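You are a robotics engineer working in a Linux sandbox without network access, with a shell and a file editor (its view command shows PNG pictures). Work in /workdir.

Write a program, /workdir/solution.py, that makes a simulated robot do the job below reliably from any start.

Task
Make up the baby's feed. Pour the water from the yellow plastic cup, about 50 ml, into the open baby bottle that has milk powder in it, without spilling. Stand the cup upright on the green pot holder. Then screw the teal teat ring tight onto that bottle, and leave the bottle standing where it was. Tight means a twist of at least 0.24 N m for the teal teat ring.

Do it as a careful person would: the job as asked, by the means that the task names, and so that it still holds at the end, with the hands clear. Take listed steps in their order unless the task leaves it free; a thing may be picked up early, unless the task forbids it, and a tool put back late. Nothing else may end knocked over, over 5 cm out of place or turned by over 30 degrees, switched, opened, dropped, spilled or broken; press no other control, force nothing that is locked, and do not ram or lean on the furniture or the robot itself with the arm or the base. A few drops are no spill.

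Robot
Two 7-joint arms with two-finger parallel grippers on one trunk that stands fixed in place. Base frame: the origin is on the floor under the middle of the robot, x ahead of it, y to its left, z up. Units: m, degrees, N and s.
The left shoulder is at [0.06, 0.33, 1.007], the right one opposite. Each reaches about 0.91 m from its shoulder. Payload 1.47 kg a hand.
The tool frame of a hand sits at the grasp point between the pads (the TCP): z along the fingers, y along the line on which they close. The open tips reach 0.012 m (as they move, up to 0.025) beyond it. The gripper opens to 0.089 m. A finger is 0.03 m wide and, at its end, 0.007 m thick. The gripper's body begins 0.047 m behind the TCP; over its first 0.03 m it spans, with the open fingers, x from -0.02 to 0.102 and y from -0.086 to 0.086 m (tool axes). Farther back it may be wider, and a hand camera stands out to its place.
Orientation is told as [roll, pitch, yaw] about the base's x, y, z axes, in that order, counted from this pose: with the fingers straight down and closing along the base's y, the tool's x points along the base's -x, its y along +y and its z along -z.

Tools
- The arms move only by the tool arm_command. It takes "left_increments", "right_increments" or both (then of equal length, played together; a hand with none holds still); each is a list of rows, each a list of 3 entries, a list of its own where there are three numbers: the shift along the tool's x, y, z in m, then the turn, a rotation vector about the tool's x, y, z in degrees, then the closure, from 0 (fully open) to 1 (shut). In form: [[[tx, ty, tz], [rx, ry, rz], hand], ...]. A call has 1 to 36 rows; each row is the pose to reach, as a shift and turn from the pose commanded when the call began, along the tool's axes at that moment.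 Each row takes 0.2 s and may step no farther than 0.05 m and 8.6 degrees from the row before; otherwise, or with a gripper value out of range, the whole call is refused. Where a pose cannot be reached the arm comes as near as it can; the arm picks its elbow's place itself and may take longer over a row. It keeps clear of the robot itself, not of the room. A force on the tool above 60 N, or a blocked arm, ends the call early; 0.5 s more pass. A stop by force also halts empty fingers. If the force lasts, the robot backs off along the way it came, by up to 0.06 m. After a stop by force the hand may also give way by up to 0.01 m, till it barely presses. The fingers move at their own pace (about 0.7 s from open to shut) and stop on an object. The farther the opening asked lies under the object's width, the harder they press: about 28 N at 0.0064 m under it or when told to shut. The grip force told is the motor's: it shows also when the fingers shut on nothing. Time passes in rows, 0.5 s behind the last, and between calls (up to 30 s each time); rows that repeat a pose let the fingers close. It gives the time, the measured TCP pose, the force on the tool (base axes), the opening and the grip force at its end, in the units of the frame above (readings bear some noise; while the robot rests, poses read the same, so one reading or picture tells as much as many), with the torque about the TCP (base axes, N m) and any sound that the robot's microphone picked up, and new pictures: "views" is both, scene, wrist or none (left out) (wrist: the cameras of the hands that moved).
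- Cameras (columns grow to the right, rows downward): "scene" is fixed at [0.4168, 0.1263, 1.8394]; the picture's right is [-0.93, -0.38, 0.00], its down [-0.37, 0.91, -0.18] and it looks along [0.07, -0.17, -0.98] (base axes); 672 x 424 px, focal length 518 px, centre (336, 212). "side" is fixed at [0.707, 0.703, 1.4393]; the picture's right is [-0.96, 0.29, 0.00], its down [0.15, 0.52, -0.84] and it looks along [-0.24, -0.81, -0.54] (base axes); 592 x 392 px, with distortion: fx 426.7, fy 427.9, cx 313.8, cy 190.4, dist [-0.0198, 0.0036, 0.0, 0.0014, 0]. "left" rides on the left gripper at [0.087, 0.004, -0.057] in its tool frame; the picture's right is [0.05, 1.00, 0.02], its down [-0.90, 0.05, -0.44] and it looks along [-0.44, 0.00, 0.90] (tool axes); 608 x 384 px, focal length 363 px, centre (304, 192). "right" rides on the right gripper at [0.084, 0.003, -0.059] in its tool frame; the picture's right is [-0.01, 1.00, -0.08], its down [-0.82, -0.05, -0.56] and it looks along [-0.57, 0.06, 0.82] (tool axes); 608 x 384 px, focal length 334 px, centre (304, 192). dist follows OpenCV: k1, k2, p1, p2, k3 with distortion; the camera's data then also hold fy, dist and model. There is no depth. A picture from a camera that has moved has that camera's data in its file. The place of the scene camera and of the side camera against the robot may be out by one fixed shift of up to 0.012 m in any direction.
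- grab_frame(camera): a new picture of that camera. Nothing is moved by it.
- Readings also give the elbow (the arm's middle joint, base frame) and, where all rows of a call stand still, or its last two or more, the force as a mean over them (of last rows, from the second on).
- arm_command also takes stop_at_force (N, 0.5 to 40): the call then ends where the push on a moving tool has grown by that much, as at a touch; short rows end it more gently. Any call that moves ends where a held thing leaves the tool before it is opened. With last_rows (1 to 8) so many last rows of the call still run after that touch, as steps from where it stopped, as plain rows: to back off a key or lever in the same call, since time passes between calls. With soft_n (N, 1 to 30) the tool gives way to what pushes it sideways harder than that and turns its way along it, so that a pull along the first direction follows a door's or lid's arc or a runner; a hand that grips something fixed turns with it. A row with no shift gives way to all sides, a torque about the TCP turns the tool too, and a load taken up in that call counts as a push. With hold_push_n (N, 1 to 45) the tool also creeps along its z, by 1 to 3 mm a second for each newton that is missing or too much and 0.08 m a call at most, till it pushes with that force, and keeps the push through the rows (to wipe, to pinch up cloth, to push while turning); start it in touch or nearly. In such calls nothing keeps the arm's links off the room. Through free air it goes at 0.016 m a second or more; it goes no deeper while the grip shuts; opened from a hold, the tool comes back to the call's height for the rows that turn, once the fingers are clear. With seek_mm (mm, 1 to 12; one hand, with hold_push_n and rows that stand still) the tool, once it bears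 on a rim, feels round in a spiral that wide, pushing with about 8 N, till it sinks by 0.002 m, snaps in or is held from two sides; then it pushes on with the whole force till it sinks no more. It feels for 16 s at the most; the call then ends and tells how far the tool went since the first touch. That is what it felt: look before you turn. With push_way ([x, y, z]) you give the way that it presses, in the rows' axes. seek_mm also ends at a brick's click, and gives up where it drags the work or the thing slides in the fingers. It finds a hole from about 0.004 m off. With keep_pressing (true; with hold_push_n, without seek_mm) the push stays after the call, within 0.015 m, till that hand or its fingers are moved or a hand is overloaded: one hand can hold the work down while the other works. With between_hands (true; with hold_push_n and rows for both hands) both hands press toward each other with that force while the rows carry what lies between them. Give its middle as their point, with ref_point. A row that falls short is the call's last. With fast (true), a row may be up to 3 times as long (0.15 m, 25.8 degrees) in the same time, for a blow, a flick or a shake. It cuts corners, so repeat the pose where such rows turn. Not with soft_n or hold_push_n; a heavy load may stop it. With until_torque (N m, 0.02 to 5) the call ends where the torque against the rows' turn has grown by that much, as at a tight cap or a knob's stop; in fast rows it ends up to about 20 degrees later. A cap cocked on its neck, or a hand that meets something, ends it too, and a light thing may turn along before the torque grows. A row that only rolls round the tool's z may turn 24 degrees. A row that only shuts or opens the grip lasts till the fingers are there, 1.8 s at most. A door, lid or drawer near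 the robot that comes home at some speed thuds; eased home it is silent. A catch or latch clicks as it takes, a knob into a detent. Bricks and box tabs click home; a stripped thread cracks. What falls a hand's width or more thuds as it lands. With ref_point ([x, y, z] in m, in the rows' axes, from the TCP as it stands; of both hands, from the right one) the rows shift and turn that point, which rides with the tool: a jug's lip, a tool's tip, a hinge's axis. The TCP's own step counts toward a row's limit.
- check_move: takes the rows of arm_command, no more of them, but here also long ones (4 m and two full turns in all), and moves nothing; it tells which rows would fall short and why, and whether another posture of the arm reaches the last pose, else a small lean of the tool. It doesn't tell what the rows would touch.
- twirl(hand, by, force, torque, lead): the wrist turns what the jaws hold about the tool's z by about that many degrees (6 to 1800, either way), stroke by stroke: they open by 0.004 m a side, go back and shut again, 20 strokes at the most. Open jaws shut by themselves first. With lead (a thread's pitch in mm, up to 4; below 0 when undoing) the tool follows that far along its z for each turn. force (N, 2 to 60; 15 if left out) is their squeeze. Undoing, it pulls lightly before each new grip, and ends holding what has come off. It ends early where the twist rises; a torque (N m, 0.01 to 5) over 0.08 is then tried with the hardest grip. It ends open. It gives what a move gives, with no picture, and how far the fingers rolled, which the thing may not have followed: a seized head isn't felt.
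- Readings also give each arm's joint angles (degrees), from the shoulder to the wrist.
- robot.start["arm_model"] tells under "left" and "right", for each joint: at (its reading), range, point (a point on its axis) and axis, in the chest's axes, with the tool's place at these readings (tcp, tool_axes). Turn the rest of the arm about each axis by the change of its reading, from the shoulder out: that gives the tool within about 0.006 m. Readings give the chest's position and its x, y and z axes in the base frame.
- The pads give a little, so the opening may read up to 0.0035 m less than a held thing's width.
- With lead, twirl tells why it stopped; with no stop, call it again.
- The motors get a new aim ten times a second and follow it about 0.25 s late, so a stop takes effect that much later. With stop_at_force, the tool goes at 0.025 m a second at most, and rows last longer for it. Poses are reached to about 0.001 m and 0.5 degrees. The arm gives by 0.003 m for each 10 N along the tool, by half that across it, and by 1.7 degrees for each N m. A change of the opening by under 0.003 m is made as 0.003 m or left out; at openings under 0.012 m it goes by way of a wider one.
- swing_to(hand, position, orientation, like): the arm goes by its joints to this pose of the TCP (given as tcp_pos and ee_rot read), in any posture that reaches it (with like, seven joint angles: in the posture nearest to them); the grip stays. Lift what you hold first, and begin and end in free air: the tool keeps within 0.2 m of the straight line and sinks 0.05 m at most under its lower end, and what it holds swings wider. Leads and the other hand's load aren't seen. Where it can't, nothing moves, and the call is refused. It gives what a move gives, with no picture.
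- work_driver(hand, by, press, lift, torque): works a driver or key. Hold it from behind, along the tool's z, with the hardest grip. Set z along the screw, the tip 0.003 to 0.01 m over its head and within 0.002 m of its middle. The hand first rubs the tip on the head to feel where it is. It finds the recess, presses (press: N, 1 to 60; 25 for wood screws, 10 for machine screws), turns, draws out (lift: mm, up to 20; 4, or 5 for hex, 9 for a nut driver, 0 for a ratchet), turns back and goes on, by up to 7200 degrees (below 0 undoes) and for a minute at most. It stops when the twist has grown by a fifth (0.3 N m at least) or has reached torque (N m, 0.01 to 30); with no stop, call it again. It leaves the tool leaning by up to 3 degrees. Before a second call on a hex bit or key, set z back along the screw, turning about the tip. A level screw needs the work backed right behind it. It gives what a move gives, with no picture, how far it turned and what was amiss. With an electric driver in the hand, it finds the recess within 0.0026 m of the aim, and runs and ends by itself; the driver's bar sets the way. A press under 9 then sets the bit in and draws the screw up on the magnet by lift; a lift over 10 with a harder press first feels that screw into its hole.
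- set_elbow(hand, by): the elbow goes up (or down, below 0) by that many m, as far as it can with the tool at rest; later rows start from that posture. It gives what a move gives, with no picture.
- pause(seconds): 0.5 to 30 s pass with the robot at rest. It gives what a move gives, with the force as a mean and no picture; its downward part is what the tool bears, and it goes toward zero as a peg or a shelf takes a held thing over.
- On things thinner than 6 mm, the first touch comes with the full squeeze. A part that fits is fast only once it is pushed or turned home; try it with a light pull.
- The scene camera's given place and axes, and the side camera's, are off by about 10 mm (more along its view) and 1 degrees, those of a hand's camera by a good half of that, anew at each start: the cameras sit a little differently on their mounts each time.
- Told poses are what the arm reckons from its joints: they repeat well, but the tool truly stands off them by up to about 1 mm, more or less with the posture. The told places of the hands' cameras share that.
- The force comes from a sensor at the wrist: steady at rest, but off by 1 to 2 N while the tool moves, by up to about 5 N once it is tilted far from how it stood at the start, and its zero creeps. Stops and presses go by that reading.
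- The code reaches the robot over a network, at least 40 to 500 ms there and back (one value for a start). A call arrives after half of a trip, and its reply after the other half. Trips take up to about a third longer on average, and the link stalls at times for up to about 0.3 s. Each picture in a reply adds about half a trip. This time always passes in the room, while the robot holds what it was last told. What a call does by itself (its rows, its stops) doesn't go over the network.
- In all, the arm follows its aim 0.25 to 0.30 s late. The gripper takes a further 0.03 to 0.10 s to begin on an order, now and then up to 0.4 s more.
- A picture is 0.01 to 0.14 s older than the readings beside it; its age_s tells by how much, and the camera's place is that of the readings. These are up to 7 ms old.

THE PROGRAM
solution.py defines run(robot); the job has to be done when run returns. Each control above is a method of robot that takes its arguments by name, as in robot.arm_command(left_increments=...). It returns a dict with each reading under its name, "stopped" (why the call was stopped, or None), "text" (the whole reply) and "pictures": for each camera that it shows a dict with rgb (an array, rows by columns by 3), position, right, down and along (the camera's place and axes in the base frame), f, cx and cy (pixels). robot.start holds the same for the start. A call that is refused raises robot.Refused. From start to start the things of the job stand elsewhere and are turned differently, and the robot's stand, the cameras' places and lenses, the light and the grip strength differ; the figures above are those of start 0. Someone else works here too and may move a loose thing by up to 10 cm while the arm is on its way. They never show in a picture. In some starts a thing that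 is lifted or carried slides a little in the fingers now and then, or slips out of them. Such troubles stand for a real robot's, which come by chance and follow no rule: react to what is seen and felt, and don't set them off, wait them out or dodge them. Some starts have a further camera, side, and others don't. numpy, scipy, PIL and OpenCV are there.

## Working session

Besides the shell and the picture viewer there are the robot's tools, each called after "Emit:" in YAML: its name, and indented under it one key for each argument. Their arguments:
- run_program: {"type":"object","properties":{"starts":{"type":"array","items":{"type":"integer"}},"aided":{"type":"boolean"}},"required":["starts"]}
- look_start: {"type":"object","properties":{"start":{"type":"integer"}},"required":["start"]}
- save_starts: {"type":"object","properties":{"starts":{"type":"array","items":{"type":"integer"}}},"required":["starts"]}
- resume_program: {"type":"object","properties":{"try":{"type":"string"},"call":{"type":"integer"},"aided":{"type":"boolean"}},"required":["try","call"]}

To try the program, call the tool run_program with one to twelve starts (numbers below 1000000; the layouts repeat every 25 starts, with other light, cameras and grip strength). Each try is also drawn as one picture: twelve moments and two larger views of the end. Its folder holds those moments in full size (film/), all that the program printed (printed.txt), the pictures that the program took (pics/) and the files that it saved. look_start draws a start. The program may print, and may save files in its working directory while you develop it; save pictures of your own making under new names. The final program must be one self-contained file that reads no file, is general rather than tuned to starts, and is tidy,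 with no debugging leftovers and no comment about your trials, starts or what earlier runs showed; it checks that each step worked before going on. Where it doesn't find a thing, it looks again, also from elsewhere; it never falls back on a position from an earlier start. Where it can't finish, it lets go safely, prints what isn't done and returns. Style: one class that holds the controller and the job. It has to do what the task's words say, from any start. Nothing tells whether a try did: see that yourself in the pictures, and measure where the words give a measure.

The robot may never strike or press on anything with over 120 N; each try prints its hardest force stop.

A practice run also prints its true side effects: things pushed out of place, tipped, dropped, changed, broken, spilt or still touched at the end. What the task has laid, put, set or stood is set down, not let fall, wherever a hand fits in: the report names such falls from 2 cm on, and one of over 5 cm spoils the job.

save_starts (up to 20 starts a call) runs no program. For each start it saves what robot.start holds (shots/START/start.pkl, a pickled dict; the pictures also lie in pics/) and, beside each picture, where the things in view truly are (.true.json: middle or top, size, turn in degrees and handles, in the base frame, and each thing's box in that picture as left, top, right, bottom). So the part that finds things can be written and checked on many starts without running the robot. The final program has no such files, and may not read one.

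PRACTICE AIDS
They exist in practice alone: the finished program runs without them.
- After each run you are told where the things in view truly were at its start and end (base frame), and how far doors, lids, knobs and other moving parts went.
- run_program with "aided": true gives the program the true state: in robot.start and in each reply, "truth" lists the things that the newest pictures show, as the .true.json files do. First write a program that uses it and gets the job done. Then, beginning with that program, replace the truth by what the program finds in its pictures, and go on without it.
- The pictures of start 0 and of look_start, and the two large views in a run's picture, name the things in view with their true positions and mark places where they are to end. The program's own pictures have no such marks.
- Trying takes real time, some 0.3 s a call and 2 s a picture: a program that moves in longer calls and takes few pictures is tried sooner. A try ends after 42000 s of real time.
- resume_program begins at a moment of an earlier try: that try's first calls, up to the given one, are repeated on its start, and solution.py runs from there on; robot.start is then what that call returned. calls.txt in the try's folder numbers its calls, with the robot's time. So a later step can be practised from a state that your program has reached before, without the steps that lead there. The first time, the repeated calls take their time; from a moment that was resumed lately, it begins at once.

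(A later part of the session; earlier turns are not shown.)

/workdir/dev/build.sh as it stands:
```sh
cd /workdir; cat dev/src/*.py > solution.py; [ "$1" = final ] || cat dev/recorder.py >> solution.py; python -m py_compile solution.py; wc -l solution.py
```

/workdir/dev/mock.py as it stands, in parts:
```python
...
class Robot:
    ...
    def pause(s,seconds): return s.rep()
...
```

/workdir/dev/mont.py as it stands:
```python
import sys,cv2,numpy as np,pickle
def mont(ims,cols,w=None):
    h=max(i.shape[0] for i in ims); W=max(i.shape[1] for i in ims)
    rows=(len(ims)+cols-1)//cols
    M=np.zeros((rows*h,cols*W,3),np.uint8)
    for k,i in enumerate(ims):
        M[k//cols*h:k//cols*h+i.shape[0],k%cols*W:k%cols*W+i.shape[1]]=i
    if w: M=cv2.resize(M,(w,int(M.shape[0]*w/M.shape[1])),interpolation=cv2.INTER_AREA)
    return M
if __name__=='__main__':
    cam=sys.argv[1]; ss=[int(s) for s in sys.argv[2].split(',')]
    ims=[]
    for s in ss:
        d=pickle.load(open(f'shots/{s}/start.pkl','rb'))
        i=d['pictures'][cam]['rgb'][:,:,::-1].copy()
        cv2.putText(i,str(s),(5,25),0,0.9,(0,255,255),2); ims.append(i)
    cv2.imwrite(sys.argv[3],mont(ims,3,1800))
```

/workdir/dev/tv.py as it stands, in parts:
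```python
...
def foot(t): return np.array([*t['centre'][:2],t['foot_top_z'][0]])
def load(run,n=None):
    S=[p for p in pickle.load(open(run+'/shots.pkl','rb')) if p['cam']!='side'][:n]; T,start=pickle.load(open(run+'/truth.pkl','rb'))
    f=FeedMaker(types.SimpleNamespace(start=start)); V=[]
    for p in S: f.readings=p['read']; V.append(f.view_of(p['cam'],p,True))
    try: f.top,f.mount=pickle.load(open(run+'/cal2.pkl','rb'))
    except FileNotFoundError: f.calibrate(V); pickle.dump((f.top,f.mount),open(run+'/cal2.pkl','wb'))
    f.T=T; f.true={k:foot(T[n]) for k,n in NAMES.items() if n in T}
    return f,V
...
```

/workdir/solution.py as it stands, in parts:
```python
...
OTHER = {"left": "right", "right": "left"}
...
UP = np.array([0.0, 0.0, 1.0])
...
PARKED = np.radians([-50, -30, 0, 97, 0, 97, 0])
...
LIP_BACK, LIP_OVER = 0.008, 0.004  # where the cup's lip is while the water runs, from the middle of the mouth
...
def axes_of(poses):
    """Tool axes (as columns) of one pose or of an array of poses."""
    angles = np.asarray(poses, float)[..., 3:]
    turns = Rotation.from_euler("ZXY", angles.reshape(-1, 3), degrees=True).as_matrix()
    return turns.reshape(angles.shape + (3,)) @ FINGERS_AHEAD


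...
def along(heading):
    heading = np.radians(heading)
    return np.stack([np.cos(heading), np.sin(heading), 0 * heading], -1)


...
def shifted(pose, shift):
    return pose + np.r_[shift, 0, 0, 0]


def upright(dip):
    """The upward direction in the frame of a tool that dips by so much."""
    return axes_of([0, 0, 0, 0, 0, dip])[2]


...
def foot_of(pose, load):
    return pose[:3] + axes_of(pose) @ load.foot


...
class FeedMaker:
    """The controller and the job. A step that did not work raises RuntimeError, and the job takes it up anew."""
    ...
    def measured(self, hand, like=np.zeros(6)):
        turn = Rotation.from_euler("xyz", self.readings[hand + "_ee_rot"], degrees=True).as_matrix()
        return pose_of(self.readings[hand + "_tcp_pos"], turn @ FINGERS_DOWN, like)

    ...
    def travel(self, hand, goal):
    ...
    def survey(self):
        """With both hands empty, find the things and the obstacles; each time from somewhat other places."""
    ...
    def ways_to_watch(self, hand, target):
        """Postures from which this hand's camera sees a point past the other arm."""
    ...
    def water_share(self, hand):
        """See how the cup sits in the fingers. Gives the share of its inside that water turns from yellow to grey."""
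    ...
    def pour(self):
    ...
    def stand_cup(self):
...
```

```bash
cd /workdir; cat dev/exp_pour.py; cat dev/tsplash.py; ls runs/019_start1012/pics | grep png | tr '\n' ' '; python - <<'E'
import glob,cv2,numpy as np
T=[cv2.imread(p) for p in sorted(glob.glob('runs/019_start1012/pics/*.png'))]
T=[t for t in T if t.shape[:2]==(384,608)][:9]
cv2.imwrite('dev/m1.png',np.vstack([np.hstack(T[i:i+3]) for i in range(0,9,3)]))
E
```

```text
import pickle, warnings, os
warnings.simplefilter('ignore')
np.set_printoptions(precision=1, suppress=True, linewidth=250)
def run(robot):
    d='/workdir/runs/017_start1012/'
    Q=eval(open('/workdir/dev/queue.txt').read()); par=Q[0]
    try: open('/workdir/dev/queue.txt','w').write(repr(Q[1:]))
    except Exception as e: print(e)
    start=pickle.load(open(d+'truth.pkl','rb'))[1]
    f=FeedMaker(SimpleNamespace(start=start)); f.robot=robot; f.readings=robot.start
    f.aim={h:f.measured(h) for h in HANDS}
    f.top,f.mount=pickle.load(open(d+'cal.pkl','rb')); f.place,f.distances,f.from_edge=pickle.load(open(d+'map.pkl','rb')); f.distances=f.distances.astype(np.float32)
    f.place['bottle'][:2]=.4698,-.1488
    h='left'; f.opening[h]=GRIP_WIDTH['cup']-SQUEEZE; f.casts={c:[np.zeros(3)] for c in CAMERAS}
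    L=f.held[h]=SimpleNamespace(name='cup',foot=np.array([-.0497,-.0005,.0347]),dip=26.2); opt=(10.5,1,.075)
    back,over,rate,peek=par; B=f.place['bottle']
    def watch(far,slope,hd):
        eye=B+.07*UP-far*axes_of([0,0,0,hd,0,slope])[:,2]; P=np.r_[eye,hd,0,slope-28]; P[:3]-=axes_of(P)@CAMERA_ON_HAND; return P
    W=watch(.27,50,75)
    f.travel('right',f.inverse('right',np.radians([-10,10,0,100,60,60,-60]),shifted(W,.1*UP),40)[0][0]); f.move('right',[W])
    ims=[robot.grab_frame(camera='right')['pictures']['right']['rgb']]
    def pose(t):
        lip=L.foot+.1*upright(L.dip)+[0,.0365,0]
        o=np.interp(t,(0,40,56,66,80),(.083,.035,.015,over/1e3+.003,over/1e3)); b=np.interp(t,(0,40,56),(.06,.02,back/1e3))
        P=np.r_[B+(.092+o)*UP+b*along(opt[0]+90),opt[0],t,L.dip]; return shifted(P,-axes_of(P)@lip)
    f.follow(h,[pose(t) for t in np.linspace(0,56,30)]); f.measure_cup(h)
    T=np.r_[np.arange(56,62,.6),np.arange(62,92,rate*.2),np.arange(92,110,1.2)]
    for k,part in enumerate(np.split(T,np.searchsorted(T,peek))):
        f.follow(h,[pose(t) for t in part])
        if k<len(peek): ims.append(robot.grab_frame(camera='right')['pictures']['right']['rgb'])
    f.readings=robot.pause(seconds=2); w=f.width(h)
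    f.follow(h,[pose(t) for t in np.linspace(110,0,30)])
    ims.append(robot.grab_frame(camera='right')['pictures']['right']['rgb'])
    a=L.foot.copy(); f.measure_cup(h); print(par,'slid',(L.foot-a)*1e3,w)
    pickle.dump((par,ims),open('ims.pkl','wb'))
import sys,pickle,cv2,glob; sys.path.insert(0,'dev')
import numpy as np
from mont import mont
out=[]
for r in sorted(glob.glob('runs/*/ims.pkl'))[-int(sys.argv[1]):]:
    par,ims=pickle.load(open(r,'rb')); im=np.clip(ims[-1][90:340,190:480,::-1]*1.6,0,255).astype(np.uint8); im=cv2.resize(im,None,fx=2,fy=2,interpolation=cv2.INTER_CUBIC)
    cv2.putText(im,str(par),(5,25),0,0.9,(255,0,255),2); out.append(im)
cv2.imwrite('dev/m1.png',mont(out,3,1740))
073_right.png 076_left.png 078_right.png 081_right.png 083_right.png 085_right.png 087_right.png 090_right.png 092_right.png 098_right.png 099_left.png 
```

View /workdir/dev/m1.png

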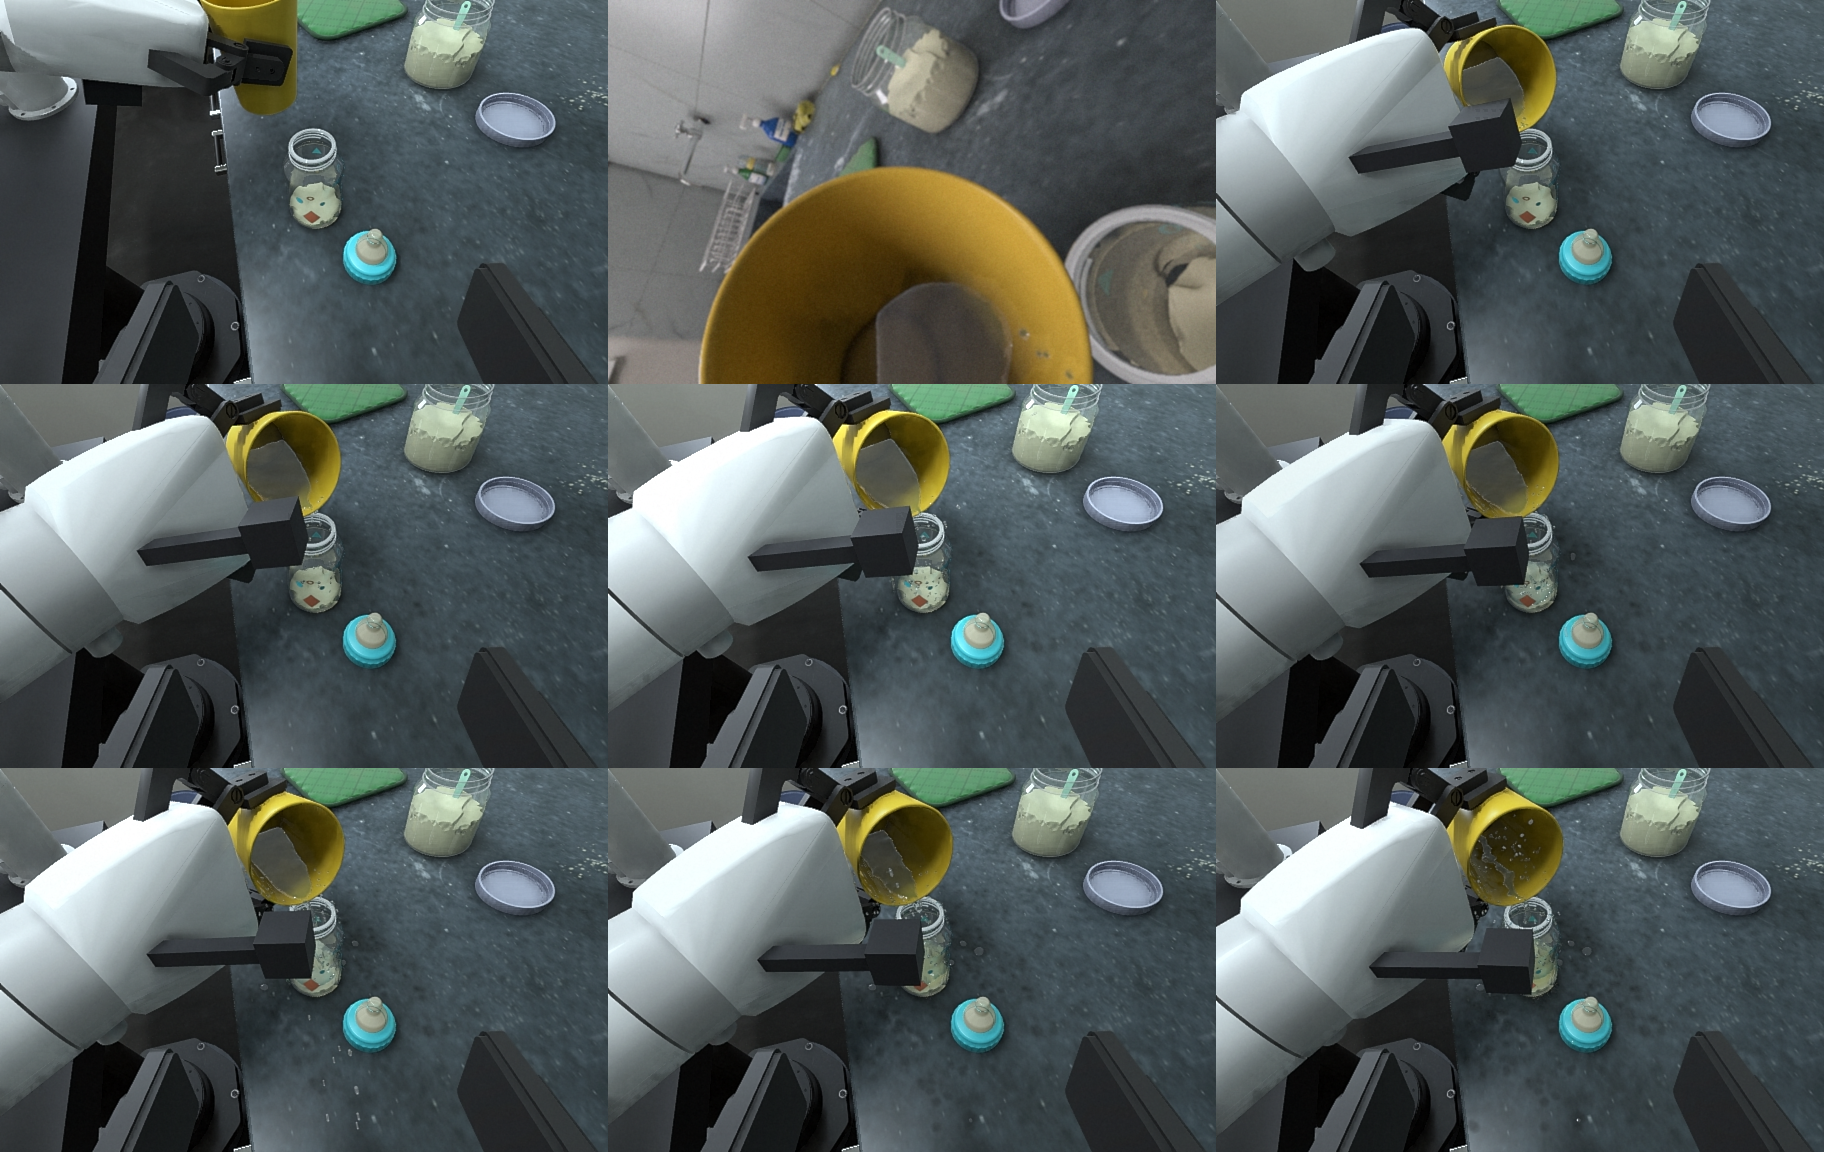

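```bash
cd /workdir; cat dev/scen.py; cat dev/keys.py; cat dev/exp_rec.py | head -20; ls shots | tr '\n' ' '
```

```text
import sys,pickle,glob,numpy as np
S={}
for a in sys.argv[1:]:
    n,k=a.split('='); st=pickle.load(open(sorted(glob.glob(f'runs/*_start{n}/truth.pkl'))[-1],'rb'))[1]; S[tuple(np.round(st['left_tcp_pos'],4).tolist())]=k
assert len(S)==len(sys.argv)-1
open('solution.py','a').write(open('dev/exp_rec.py').read()+'\nSCEN=%r\n'%S)
KEYS= [24275, 24135, 23974, 23632, 25366, 24702, 24726, 25446, 24458, 25533, 24141, 24439]

def experiment(f,spy):
    global ATTEMPTS
    kind=SCEN.get(tuple(np.round(spy.start['left_tcp_pos'],4).tolist())); spy.log('SCENARIO',kind); print(kind); rng=np.random.default_rng(int(spy.start['left_tcp_pos'][0]*1e4))
    if not kind: return
    ATTEMPTS=9; ALL=RIGHTING_GRIPS; todo=[int(k) for k in kind.split(',')]; want=[]
    def over(*a): raise StopAsyncIteration
    def pour(): f.poured=True
    f.pour=pour; f.stand_cup=lambda:None
    def lay():
        spot=f.handier_spot('ring',lambda s:0 if f.from_edge[int(s[0]/CELL),int((s[1]+.95)/CELL)]>.12 else 4,np.inf); w=f.plan_shift('ring',spot); f.pick(w); f.bring_over(w.hand,spot); h=w.hand
        p=f.state(h)[0]; a=p.copy(); p[2]=f.top+.04; b=f.polar(h,p)[0]; d=f.held[h].dip-68 if f.held[h].dip>80 else 132
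        ways=[np.array([a,shifted(a,.04*UP),np.r_[p[:3]+.03*UP,b+t,0,d],np.r_[p[:3],b+t,0,d]]) for t in range(-105,106,15)]
        c=f.trace(h,f.posture(h),ways,.045,ignore=['ring'])[1]+rng.uniform(0,2,len(ways))+(np.abs(np.arange(-105,106,15))/20)*(1 if want[-1] in(0,1) else -1 if want[-1] in(2,3,4,5,6) else 0)
        if not np.isfinite(c.min()): over()
        f.carry(h,ways[c.argmin()]); f.astride[h]=f.held.pop(h).name; f.grip(h,.085); spy.pause(seconds=1); raise RuntimeError('laid over')
    def cap():
        global RIGHTING_GRIPS
        if 'ring' in f.lying:
            if want:
0 1 10 100 11 12 125 13 14 15 150 16 17 175 18 19 2 20 200 21 22 225 23 24 25 250 26 27 275 28 29 3 30 31 32 33 34 35 36 37 38 39 4 5 50 6 7 75 8 9 
```

```bash
cd /workdir; cat > dev/exp_wet.py <<'E'

import pickle
def run(robot):
    global LIP_BACK, LIP_OVER, POURING_RATE
    par=SCEN[tuple(np.round(robot.start['left_tcp_pos'],4).tolist())]; print('side,back,over,rate',par)
    side,back,over,POURING_RATE=par[:4]; LIP_BACK,LIP_OVER=back/1e3,over/1e3
    f=FeedMaker(robot); pp=f.pouring_pose; ec=f.empty_cup; ims=[]; dr=f.drain
    f.pouring_pose=lambda load,heading,*a: shifted(pp(load,heading,*a),side/1e3*along(heading))
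    def drain(hand,option):
        r=robot.grab_frame(camera=hand); T={t['name']:t for t in r['truth']}; L=f.held[hand]; P=f.measured(hand); ax=axes_of(P)@upright(L.dip)
        if 'plastic cup' in T: print('cup err',np.round((foot_of(P,L)+ax*.05-T['plastic cup']['centre'])*1e3,1),np.round(option,2),'water %.2f'%f.water_share(hand))
        a=L.foot.copy(); w=dr(hand,option); print('slid',np.round((L.foot-a)*1e3,1),'left %.2f'%w); return w
    f.drain=drain
    def empty(hand,option):
        o=OTHER[hand]; W=f.ways_to_watch(o,f.place['bottle']+.03*UP)
        def shot():
            f.travel(o,W[0].posture); robot.pause(seconds=.5); ims.append(robot.grab_frame(camera=o)['pictures'][o]['rgb']); f.travel(o,PARKED)
        shot(); ec(hand,option); shot(); pickle.dump((par,ims),open('ims.pkl','wb'))
    f.empty_cup=empty
    f.survey(); f.make_handy=lambda *a:True; f.pour(); f.stand_cup()
E
cat > dev/scenw.py <<'E'
import sys,pickle,numpy as np,os
os.system('sh dev/build.sh final'); S={}
for a in sys.argv[1:]:
    n,k=a.split('='); st=pickle.load(open(f'shots/{n}/start.pkl','rb')); S[tuple(np.round(st['left_tcp_pos'],4).tolist())]=eval(k)
assert len(S)==len(sys.argv)-1
open('solution.py','a').write(open('dev/exp_wet.py').read()+'\nSCEN=%r\n'%S)
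E
python dev/scenw.py 0=0,8,4,12 25=7,8,4,12 50=11,8,4,12 75=17,8,4,12 100=0,8,4,20 125=0,12,4,12 150=0,8,1.5,12 175=0,4,2,12
```

```text
1623 solution.py
```

Emit:
run_program:
  starts: [0,25,50,75,100,125,150,175]
  aided: true

```text
start 0: the program ran to its end; ended at 189 s after 100 calls; force stops 0; side effects: none; picture: runs/046_start0/film.png
truly, at the start (base frame, m): plastic cup middle [0.481, -0.121, 0.904], turned 179.0 degrees; baby bottle middle [0.619, -0.03, 0.9], turned 118.0 degrees; pot holder middle [0.645, 0.214, 0.86], turned 109.0 degrees; teal teat ring middle [0.537, -0.205, 0.881], turned -100.0 degrees
truly, at the end (base frame, m): plastic cup middle [0.645, 0.207, 0.914], turned -138.0 degrees; baby bottle middle [0.619, -0.03, 0.9], turned 118.0 degrees; pot holder middle [0.645, 0.213, 0.86], turned 109.0 degrees
truly, parts that move: kettle lid turns from 0 (shut) to 80 (open) degrees: -0 at the start, -0 to -0 on the way, -0 at the end; kettle switch turns from 0 (shut) to 12 (open) degrees: 0 at the start, 0 to 0 on the way, 0 at the end
side,back,over,rate (0, 8, 4, 12)
cup err [0.3 0.5 0.7] [42.22  1.    0.08] water 0.17
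slid [0.3 0.  0.2] left 0.00

start 25: the program ran to its end; ended at 207 s after 100 calls; force stops 0; side effects: none; picture: runs/046_start25/film.png
truly, at the start (base frame, m): plastic cup middle [0.481, -0.121, 0.904], turned 179.0 degrees; baby bottle middle [0.619, -0.03, 0.9], turned 118.0 degrees; pot holder middle [0.645, 0.214, 0.86], turned 109.0 degrees; teal teat ring middle [0.537, -0.205, 0.881], turned -100.0 degrees
truly, at the end (base frame, m): plastic cup middle [0.643, 0.21, 0.914], turned 180.0 degrees; baby bottle middle [0.619, -0.03, 0.9], turned 118.0 degrees; pot holder middle [0.645, 0.214, 0.86], turned 109.0 degrees
truly, parts that move: kettle lid turns from 0 (shut) to 80 (open) degrees: -0 at the start, -0 to -0 on the way, -0 at the end; kettle switch turns from 0 (shut) to 12 (open) degrees: 0 at the start, 0 to 0 on the way, 0 at the end
side,back,over,rate (7, 8, 4, 12)
cup err [0.3 0.7 0.7] [-77.82  -1.     0.08] water 0.30
slid [-0.1 -0.8  0.3] left 0.00

start 50: the program ran to its end; ended at 186 s after 101 calls; force stops 0; side effects: spilled 6 ml or g; something was spilt; picture: runs/046_start50/film.png
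truly, at the start (base frame, m): plastic cup middle [0.481, -0.121, 0.904], turned 179.0 degrees; baby bottle middle [0.619, -0.03, 0.9], turned 118.0 degrees; pot holder middle [0.645, 0.214, 0.86], turned 109.0 degrees; teal teat ring middle [0.537, -0.205, 0.881], turned -100.0 degrees
truly, at the end (base frame, m): plastic cup middle [0.646, 0.211, 0.914], turned -164.0 degrees; baby bottle middle [0.619, -0.03, 0.9], turned 118.0 degrees; pot holder middle [0.645, 0.214, 0.86], turned 109.0 degrees
truly, parts that move: kettle switch turns from 0 (shut) to 12 (open) degrees: 0 at the start, 0 to 0 on the way, 0 at the end; kettle lid turns from 0 (shut) to 80 (open) degrees: -0 at the start, -0 to -0 on the way, -0 at the end
side,back,over,rate (11, 8, 4, 12)
cup err [-0.4  0.8  0.9] [-16.76  -1.     0.08] water 0.18
slid [ 0.1 -0.2 -0.1] left 0.00

start 75: the program ran to its end; ended at 196 s after 100 calls; force stops 0; side effects: spilled 22 ml or g; something was spilt; picture: runs/046_start75/film.png
truly, at the start (base frame, m): plastic cup middle [0.481, -0.121, 0.904], turned 179.0 degrees; baby bottle middle [0.619, -0.03, 0.9], turned 118.0 degrees; pot holder middle [0.645, 0.214, 0.86], turned 109.0 degrees; teal teat ring middle [0.537, -0.205, 0.881], turned -100.0 degrees
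truly, at the end (base frame, m): plastic cup middle [0.644, 0.215, 0.914], turned -165.0 degrees; baby bottle middle [0.62, -0.03, 0.9], turned 118.0 degrees; pot holder middle [0.645, 0.214, 0.86], turned 109.0 degrees
truly, parts that move: kettle lid turns from 0 (shut) to 80 (open) degrees: -0 at the start, -0 to -0 on the way, -0 at the end; kettle switch turns from 0 (shut) to 12 (open) degrees: 0 at the start, 0 to 0 on the way, 0 at the end
side,back,over,rate (17, 8, 4, 12)
cup err [-0.1 -0.7 -0.7] [-16.79  -1.     0.08] water 0.21
slid [-0.1  0.1  0.2] left 0.00

start 100: the program ran to its end; ended at 202 s after 100 calls; force stops 0; side effects: none; picture: runs/046_start100/film.png
truly, at the start (base frame, m): plastic cup middle [0.481, -0.121, 0.904], turned 179.0 degrees; baby bottle middle [0.619, -0.03, 0.9], turned 118.0 degrees; pot holder middle [0.645, 0.214, 0.86], turned 109.0 degrees; teal teat ring middle [0.537, -0.205, 0.881], turned -100.0 degrees
truly, at the end (base frame, m): plastic cup middle [0.647, 0.205, 0.914], turned -138.0 degrees; baby bottle middle [0.619, -0.03, 0.9], turned 118.0 degrees; pot holder middle [0.645, 0.214, 0.86], turned 109.0 degrees
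truly, parts that move: kettle switch turns from 0 (shut) to 12 (open) degrees: 0 at the start, 0 to 0 on the way, 0 at the end; kettle lid turns from 0 (shut) to 80 (open) degrees: -0 at the start, -0 to -0 on the way, -0 at the end
side,back,over,rate (0, 8, 4, 20)
cup err [ 0.7  1.1 -0.7] [42.2   1.    0.08] water 0.18
slid [-0.3  0.6  0.1] left 0.01

start 125: the program ran to its end; ended at 210 s after 100 calls; force stops 0; side effects: none; picture: runs/046_start125/film.png
truly, at the start (base frame, m): plastic cup middle [0.481, -0.121, 0.904], turned 179.0 degrees; baby bottle middle [0.619, -0.03, 0.9], turned 118.0 degrees; pot holder middle [0.645, 0.214, 0.86], turned 109.0 degrees; teal teat ring middle [0.537, -0.205, 0.881], turned -100.0 degrees
truly, at the end (base frame, m): plastic cup middle [0.649, 0.207, 0.914], turned -147.0 degrees; baby bottle middle [0.619, -0.03, 0.9], turned 118.0 degrees; pot holder middle [0.646, 0.214, 0.86], turned 109.0 degrees
truly, parts that move: kettle switch turns from 0 (shut) to 12 (open) degrees: 0 at the start, 0 to 0 on the way, 0 at the end; kettle lid turns from 0 (shut) to 80 (open) degrees: -0 at the start, -0 to -0 on the way, -0 at the end
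side,back,over,rate (0, 12, 4, 12)
cup err [-0.  -1.2  0.1] [42.23  1.    0.08] water 0.23
slid [ 3.   0.1 -0.3] left 0.00

start 150: the program ran to its end; ended at 192 s after 100 calls; force stops 0; side effects: none; picture: runs/046_start150/film.png
truly, at the start (base frame, m): plastic cup middle [0.481, -0.121, 0.904], turned 179.0 degrees; baby bottle middle [0.619, -0.03, 0.9], turned 118.0 degrees; pot holder middle [0.645, 0.214, 0.86], turned 109.0 degrees; teal teat ring middle [0.537, -0.205, 0.881], turned -100.0 degrees
truly, at the end (base frame, m): plastic cup middle [0.648, 0.209, 0.914], turned -138.0 degrees; baby bottle middle [0.619, -0.03, 0.9], turned 118.0 degrees; pot holder middle [0.645, 0.214, 0.86], turned 109.0 degrees
truly, parts that move: kettle switch turns from 0 (shut) to 12 (open) degrees: 0 at the start, 0 to 0 on the way, 0 at the end; kettle lid turns from 0 (shut) to 80 (open) degrees: -0 at the start, -0 to -0 on the way, -0 at the end
side,back,over,rate (0, 8, 1.5, 12)
cup err [-0.  -0.4  0.7] [42.21  1.    0.08] water 0.19
slid [-0.2 -0.2 -0.1] left 0.02

start 175: the program ran to its end; ended at 206 s after 101 calls; force stops 0; side effects: none; picture: runs/046_start175/film.png
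truly, at the start (base frame, m): plastic cup middle [0.481, -0.121, 0.904], turned 179.0 degrees; baby bottle middle [0.619, -0.03, 0.9], turned 118.0 degrees; pot holder middle [0.645, 0.214, 0.86], turned 109.0 degrees; teal teat ring middle [0.537, -0.205, 0.881], turned -100.0 degrees
truly, at the end (base frame, m): plastic cup middle [0.646, 0.212, 0.914], turned -165.0 degrees; baby bottle middle [0.62, -0.03, 0.9], turned 118.0 degrees; pot holder middle [0.645, 0.214, 0.86], turned 109.0 degrees
truly, parts that move: kettle switch turns from 0 (shut) to 12 (open) degrees: 0 at the start, 0 to 0 on the way, 0 at the end; kettle lid turns from 0 (shut) to 80 (open) degrees: -0 at the start, -0 to -0 on the way, -0 at the end
side,back,over,rate (0, 4, 2, 12)
cup err [-0.3  0.3 -0.3] [-16.74  -1.     0.08] water 0.22
slid [ 0.  -0.4  0.3] left 0.00
```

```bash
cd /workdir; cp /tmp/sol_045.py solution.py
cat > dev/wet2.py <<'E'
import sys,glob,cv2,numpy as np,pickle
T=[]
for p in sorted(glob.glob('runs/%s_*/ims.pkl'%sys.argv[1]),key=lambda p:int(p.split('start')[1].split('/')[0])):
    par,(a,b)=pickle.load(open(p,'rb')); la,lb=(np.log(cv2.GaussianBlur(x.mean(2).astype(np.float32),(0,0),1.2)+10) for x in(a,b))
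    W=np.eye(2,3,dtype=np.float32); _,W=cv2.findTransformECC(lb,la,W,cv2.MOTION_EUCLIDEAN); la=cv2.warpAffine(la,W,la.shape[::-1],flags=cv2.INTER_LINEAR|cv2.WARP_INVERSE_MAP,borderMode=cv2.BORDER_REPLICATE)
    d=lb-la; d-=cv2.GaussianBlur(np.clip(d,np.median(d)-.05,np.median(d)+.05),(0,0),40); d=np.uint8(np.clip(128+d*600,0,255))
    im=np.hstack([np.uint8(np.clip((b[...,::-1]/255.)**.75*270,0,255)),np.dstack([d]*3)]); im=cv2.resize(im,(960,303),interpolation=cv2.INTER_AREA); cv2.putText(im,str(par),(5,22),0,0.7,(255,0,255),2); T.append(im)
while len(T)%2: T.append(T[0]*0)
cv2.imwrite('dev/m1.png',np.vstack([np.hstack(T[i:i+2]) for i in range(0,len(T),2)]))
E
python dev/wet2.py 046
```

```text
(no output)
```

View /workdir/dev/m1.png

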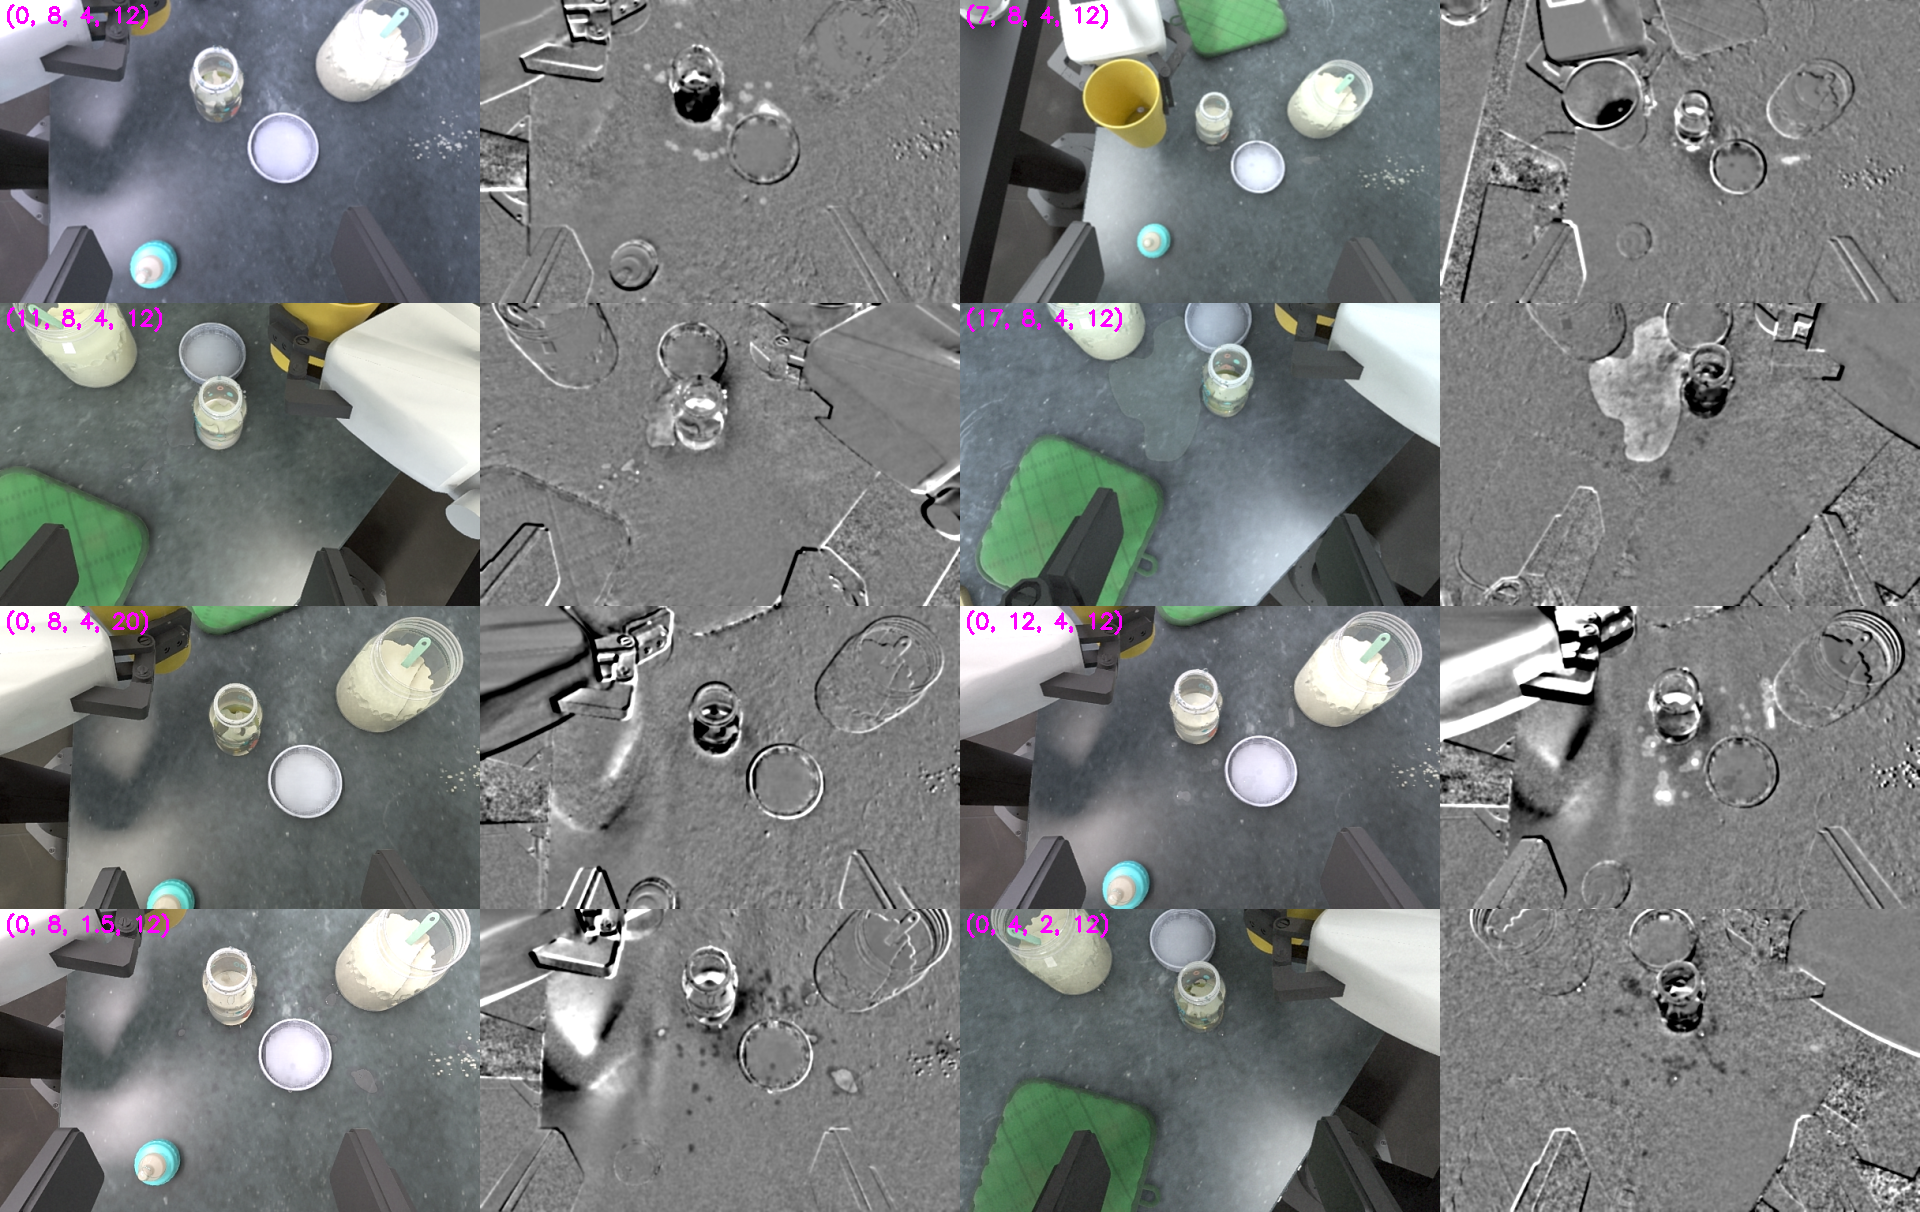

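```bash
cd /workdir; python dev/scenw.py 0=0,8,4,20 25=0,8,4,20 50=0,8,4,20 75=6,8,4,20 125=0,8,4,26 150=0,8,4,26 175=0,8,4,34 200=0,8,4,16 225=0,8,4,16
```

```text
1623 solution.py
```

Emit:
run_program:
  starts: [0,25,50,75,125,150,175,200,225]
  aided: true

```text
start 0: the program ran to its end; ended at 181 s after 100 calls; force stops 0; side effects: none; picture: runs/047_start0/film.png
truly, at the start (base frame, m): plastic cup middle [0.481, -0.121, 0.904], turned 179.0 degrees; baby bottle middle [0.619, -0.03, 0.9], turned 118.0 degrees; pot holder middle [0.645, 0.214, 0.86], turned 109.0 degrees; teal teat ring middle [0.537, -0.205, 0.881], turned -100.0 degrees
truly, at the end (base frame, m): plastic cup middle [0.646, 0.207, 0.914], turned -139.0 degrees; baby bottle middle [0.619, -0.03, 0.9], turned 118.0 degrees; pot holder middle [0.645, 0.214, 0.86], turned 109.0 degrees
truly, parts that move: kettle lid turns from 0 (shut) to 80 (open) degrees: -0 at the start, -0 to -0 on the way, -0 at the end; kettle switch turns from 0 (shut) to 12 (open) degrees: 0 at the start, 0 to 0 on the way, 0 at the end
side,back,over,rate (0, 8, 4, 20)
cup err [0.7 0.2 1.1] [42.23  1.    0.08] water 0.14
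slid [-0.2  0.4  0.4] left 0.00

start 25: the program ran to its end; ended at 198 s after 100 calls; force stops 0; side effects: none; picture: runs/047_start25/film.png
truly, at the start (base frame, m): plastic cup middle [0.481, -0.121, 0.904], turned 179.0 degrees; baby bottle middle [0.619, -0.03, 0.9], turned 118.0 degrees; pot holder middle [0.645, 0.214, 0.86], turned 109.0 degrees; teal teat ring middle [0.537, -0.205, 0.881], turned -100.0 degrees
truly, at the end (base frame, m): plastic cup middle [0.645, 0.207, 0.914], turned -137.0 degrees; baby bottle middle [0.619, -0.03, 0.9], turned 118.0 degrees; pot holder middle [0.645, 0.214, 0.86], turned 109.0 degrees
truly, parts that move: kettle lid turns from 0 (shut) to 80 (open) degrees: -0 at the start, -0 to -0 on the way, -0 at the end; kettle switch turns from 0 (shut) to 12 (open) degrees: 0 at the start, 0 to 0 on the way, 0 at the end
side,back,over,rate (0, 8, 4, 20)
cup err [ 0.1 -0.6 -0.8] [42.24  1.    0.08] water 0.24
slid [ 0.5 -0.3  0.3] left 0.00

start 50: the program ran to its end; ended at 181 s after 100 calls; force stops 0; side effects: none; picture: runs/047_start50/film.png
truly, at the start (base frame, m): plastic cup middle [0.481, -0.121, 0.904], turned 179.0 degrees; baby bottle middle [0.619, -0.03, 0.9], turned 118.0 degrees; pot holder middle [0.645, 0.214, 0.86], turned 109.0 degrees; teal teat ring middle [0.537, -0.205, 0.881], turned -100.0 degrees
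truly, at the end (base frame, m): plastic cup middle [0.646, 0.207, 0.914], turned -147.0 degrees; baby bottle middle [0.619, -0.03, 0.9], turned 118.0 degrees; pot holder middle [0.646, 0.213, 0.86], turned 109.0 degrees
truly, parts that move: kettle switch turns from 0 (shut) to 12 (open) degrees: 0 at the start, 0 to 0 on the way, 0 at the end; kettle lid turns from 0 (shut) to 80 (open) degrees: -0 at the start, -0 to -0 on the way, -0 at the end
side,back,over,rate (0, 8, 4, 20)
cup err [0.2 0.8 0.2] [42.19  1.    0.08] water 0.21
slid [-0.1  0.1 -0.5] left 0.04

start 75: the program ran to its end; ended at 190 s after 101 calls; force stops 0; side effects: none; picture: runs/047_start75/film.png
truly, at the start (base frame, m): plastic cup middle [0.481, -0.121, 0.904], turned 179.0 degrees; baby bottle middle [0.619, -0.03, 0.9], turned 118.0 degrees; pot holder middle [0.645, 0.214, 0.86], turned 109.0 degrees; teal teat ring middle [0.537, -0.205, 0.881], turned -100.0 degrees
truly, at the end (base frame, m): plastic cup middle [0.645, 0.215, 0.914], turned -165.0 degrees; baby bottle middle [0.619, -0.03, 0.9], turned 118.0 degrees; pot holder middle [0.644, 0.215, 0.86], turned 109.0 degrees
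truly, parts that move: kettle lid turns from 0 (shut) to 80 (open) degrees: -0 at the start, -0 to -0 on the way, -0 at the end; kettle switch turns from 0 (shut) to 12 (open) degrees: 0 at the start, 0 to 0 on the way, 0 at the end
side,back,over,rate (6, 8, 4, 20)
cup err [-0.2 -0.6  0.1] [-16.82  -1.     0.08] water 0.22
slid [ 0.2 -0.2 -0.4] left 0.00

start 125: the program ran to its end; ended at 203 s after 100 calls; force stops 0; side effects: none; picture: runs/047_start125/film.png
truly, at the start (base frame, m): plastic cup middle [0.481, -0.121, 0.904], turned 179.0 degrees; baby bottle middle [0.619, -0.03, 0.9], turned 118.0 degrees; pot holder middle [0.645, 0.214, 0.86], turned 109.0 degrees; teal teat ring middle [0.537, -0.205, 0.881], turned -100.0 degrees
truly, at the end (base frame, m): plastic cup middle [0.648, 0.206, 0.914], turned -137.0 degrees; baby bottle middle [0.62, -0.03, 0.9], turned 118.0 degrees; pot holder middle [0.645, 0.213, 0.86], turned 109.0 degrees
truly, parts that move: kettle switch turns from 0 (shut) to 12 (open) degrees: 0 at the start, 0 to 0 on the way, 0 at the end; kettle lid turns from 0 (shut) to 80 (open) degrees: -0 at the start, -0 to -0 on the way, -0 at the end
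side,back,over,rate (0, 8, 4, 26)
cup err [ 0.3 -1.4 -0.5] [42.23  1.    0.08] water 0.24
slid [ 0.4 -0.3  0.6] left 0.01

start 150: the program ran to its end; ended at 186 s after 100 calls; force stops 0; side effects: none; picture: runs/047_start150/film.png
truly, at the start (base frame, m): plastic cup middle [0.481, -0.121, 0.904], turned 179.0 degrees; baby bottle middle [0.619, -0.03, 0.9], turned 118.0 degrees; pot holder middle [0.645, 0.214, 0.86], turned 109.0 degrees; teal teat ring middle [0.537, -0.205, 0.881], turned -100.0 degrees
truly, at the end (base frame, m): plastic cup middle [0.647, 0.209, 0.914], turned -138.0 degrees; baby bottle middle [0.619, -0.03, 0.9], turned 118.0 degrees; pot holder middle [0.645, 0.214, 0.86], turned 109.0 degrees
truly, parts that move: kettle switch turns from 0 (shut) to 12 (open) degrees: 0 at the start, 0 to 0 on the way, 0 at the end; kettle lid turns from 0 (shut) to 80 (open) degrees: -0 at the start, -0 to -0 on the way, -0 at the end
side,back,over,rate (0, 8, 4, 26)
cup err [-0.5 -0.6  0.1] [42.19  1.    0.08] water 0.18
slid [ 0.3  0.1 -0.3] left 0.01

start 175: the program ran to its end; ended at 199 s after 100 calls; force stops 0; side effects: none; picture: runs/047_start175/film.png
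truly, at the start (base frame, m): plastic cup middle [0.481, -0.121, 0.904], turned 179.0 degrees; baby bottle middle [0.619, -0.03, 0.9], turned 118.0 degrees; pot holder middle [0.645, 0.214, 0.86], turned 109.0 degrees; teal teat ring middle [0.537, -0.205, 0.881], turned -100.0 degrees
truly, at the end (base frame, m): plastic cup middle [0.646, 0.209, 0.914], turned -137.0 degrees; baby bottle middle [0.619, -0.03, 0.9], turned 118.0 degrees; pot holder middle [0.645, 0.214, 0.86], turned 109.0 degrees
truly, parts that move: kettle switch turns from 0 (shut) to 12 (open) degrees: 0 at the start, 0 to 0 on the way, 0 at the end; kettle lid turns from 0 (shut) to 80 (open) degrees: -0 at the start, -0 to -0 on the way, -0 at the end
side,back,over,rate (0, 8, 4, 34)
cup err [ 0.1 -0.3  0.1] [42.26  1.    0.08] water 0.29
slid [ 0.  -0.1 -0.1] left 0.02

start 200: the program ran to its end; ended at 211 s after 100 calls; force stops 0; side effects: none; picture: runs/047_start200/film.png
truly, at the start (base frame, m): plastic cup middle [0.481, -0.121, 0.904], turned 179.0 degrees; baby bottle middle [0.619, -0.03, 0.9], turned 118.0 degrees; pot holder middle [0.645, 0.214, 0.86], turned 109.0 degrees; teal teat ring middle [0.537, -0.205, 0.881], turned -100.0 degrees
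truly, at the end (base frame, m): plastic cup middle [0.645, 0.206, 0.914], turned -137.0 degrees; baby bottle middle [0.619, -0.03, 0.9], turned 118.0 degrees; pot holder middle [0.645, 0.214, 0.86], turned 109.0 degrees
truly, parts that move: kettle lid turns from 0 (shut) to 80 (open) degrees: -0 at the start, -0 to -0 on the way, -0 at the end; kettle switch turns from 0 (shut) to 12 (open) degrees: 0 at the start, 0 to 0 on the way, 0 at the end
side,back,over,rate (0, 8, 4, 16)
cup err [ 0.9 -0.2 -0.2] [42.22  1.    0.08] water 0.25
slid [-0.3  0.   0. ] left 0.03

start 225: the program ran to its end; ended at 222 s after 100 calls; force stops 0; side effects: none; picture: runs/047_start225/film.png
truly, at the start (base frame, m): plastic cup middle [0.481, -0.121, 0.904], turned 179.0 degrees; baby bottle middle [0.619, -0.03, 0.9], turned 118.0 degrees; pot holder middle [0.645, 0.214, 0.86], turned 109.0 degrees
truly, at the end (base frame, m): plastic cup middle [0.646, 0.207, 0.914], turned -137.0 degrees; baby bottle middle [0.619, -0.03, 0.9], turned 118.0 degrees; pot holder middle [0.645, 0.214, 0.86], turned 109.0 degrees
truly, parts that move: kettle switch turns from 0 (shut) to 12 (open) degrees: 0 at the start, 0 to 0 on the way, 0 at the end; kettle lid turns from 0 (shut) to 80 (open) degrees: -0 at the start, -0 to -0 on the way, -0 at the end
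side,back,over,rate (0, 8, 4, 16)
cup err [ 1.5 -0.1 -0.4] [42.25  1.    0.08] water 0.24
slid [ 0.5 -0.3 -0.2] left 0.01
```

```bash
cd /workdir; cp /tmp/sol_045.py solution.py; python dev/wet2.py 047
```

```text
(no output)
```

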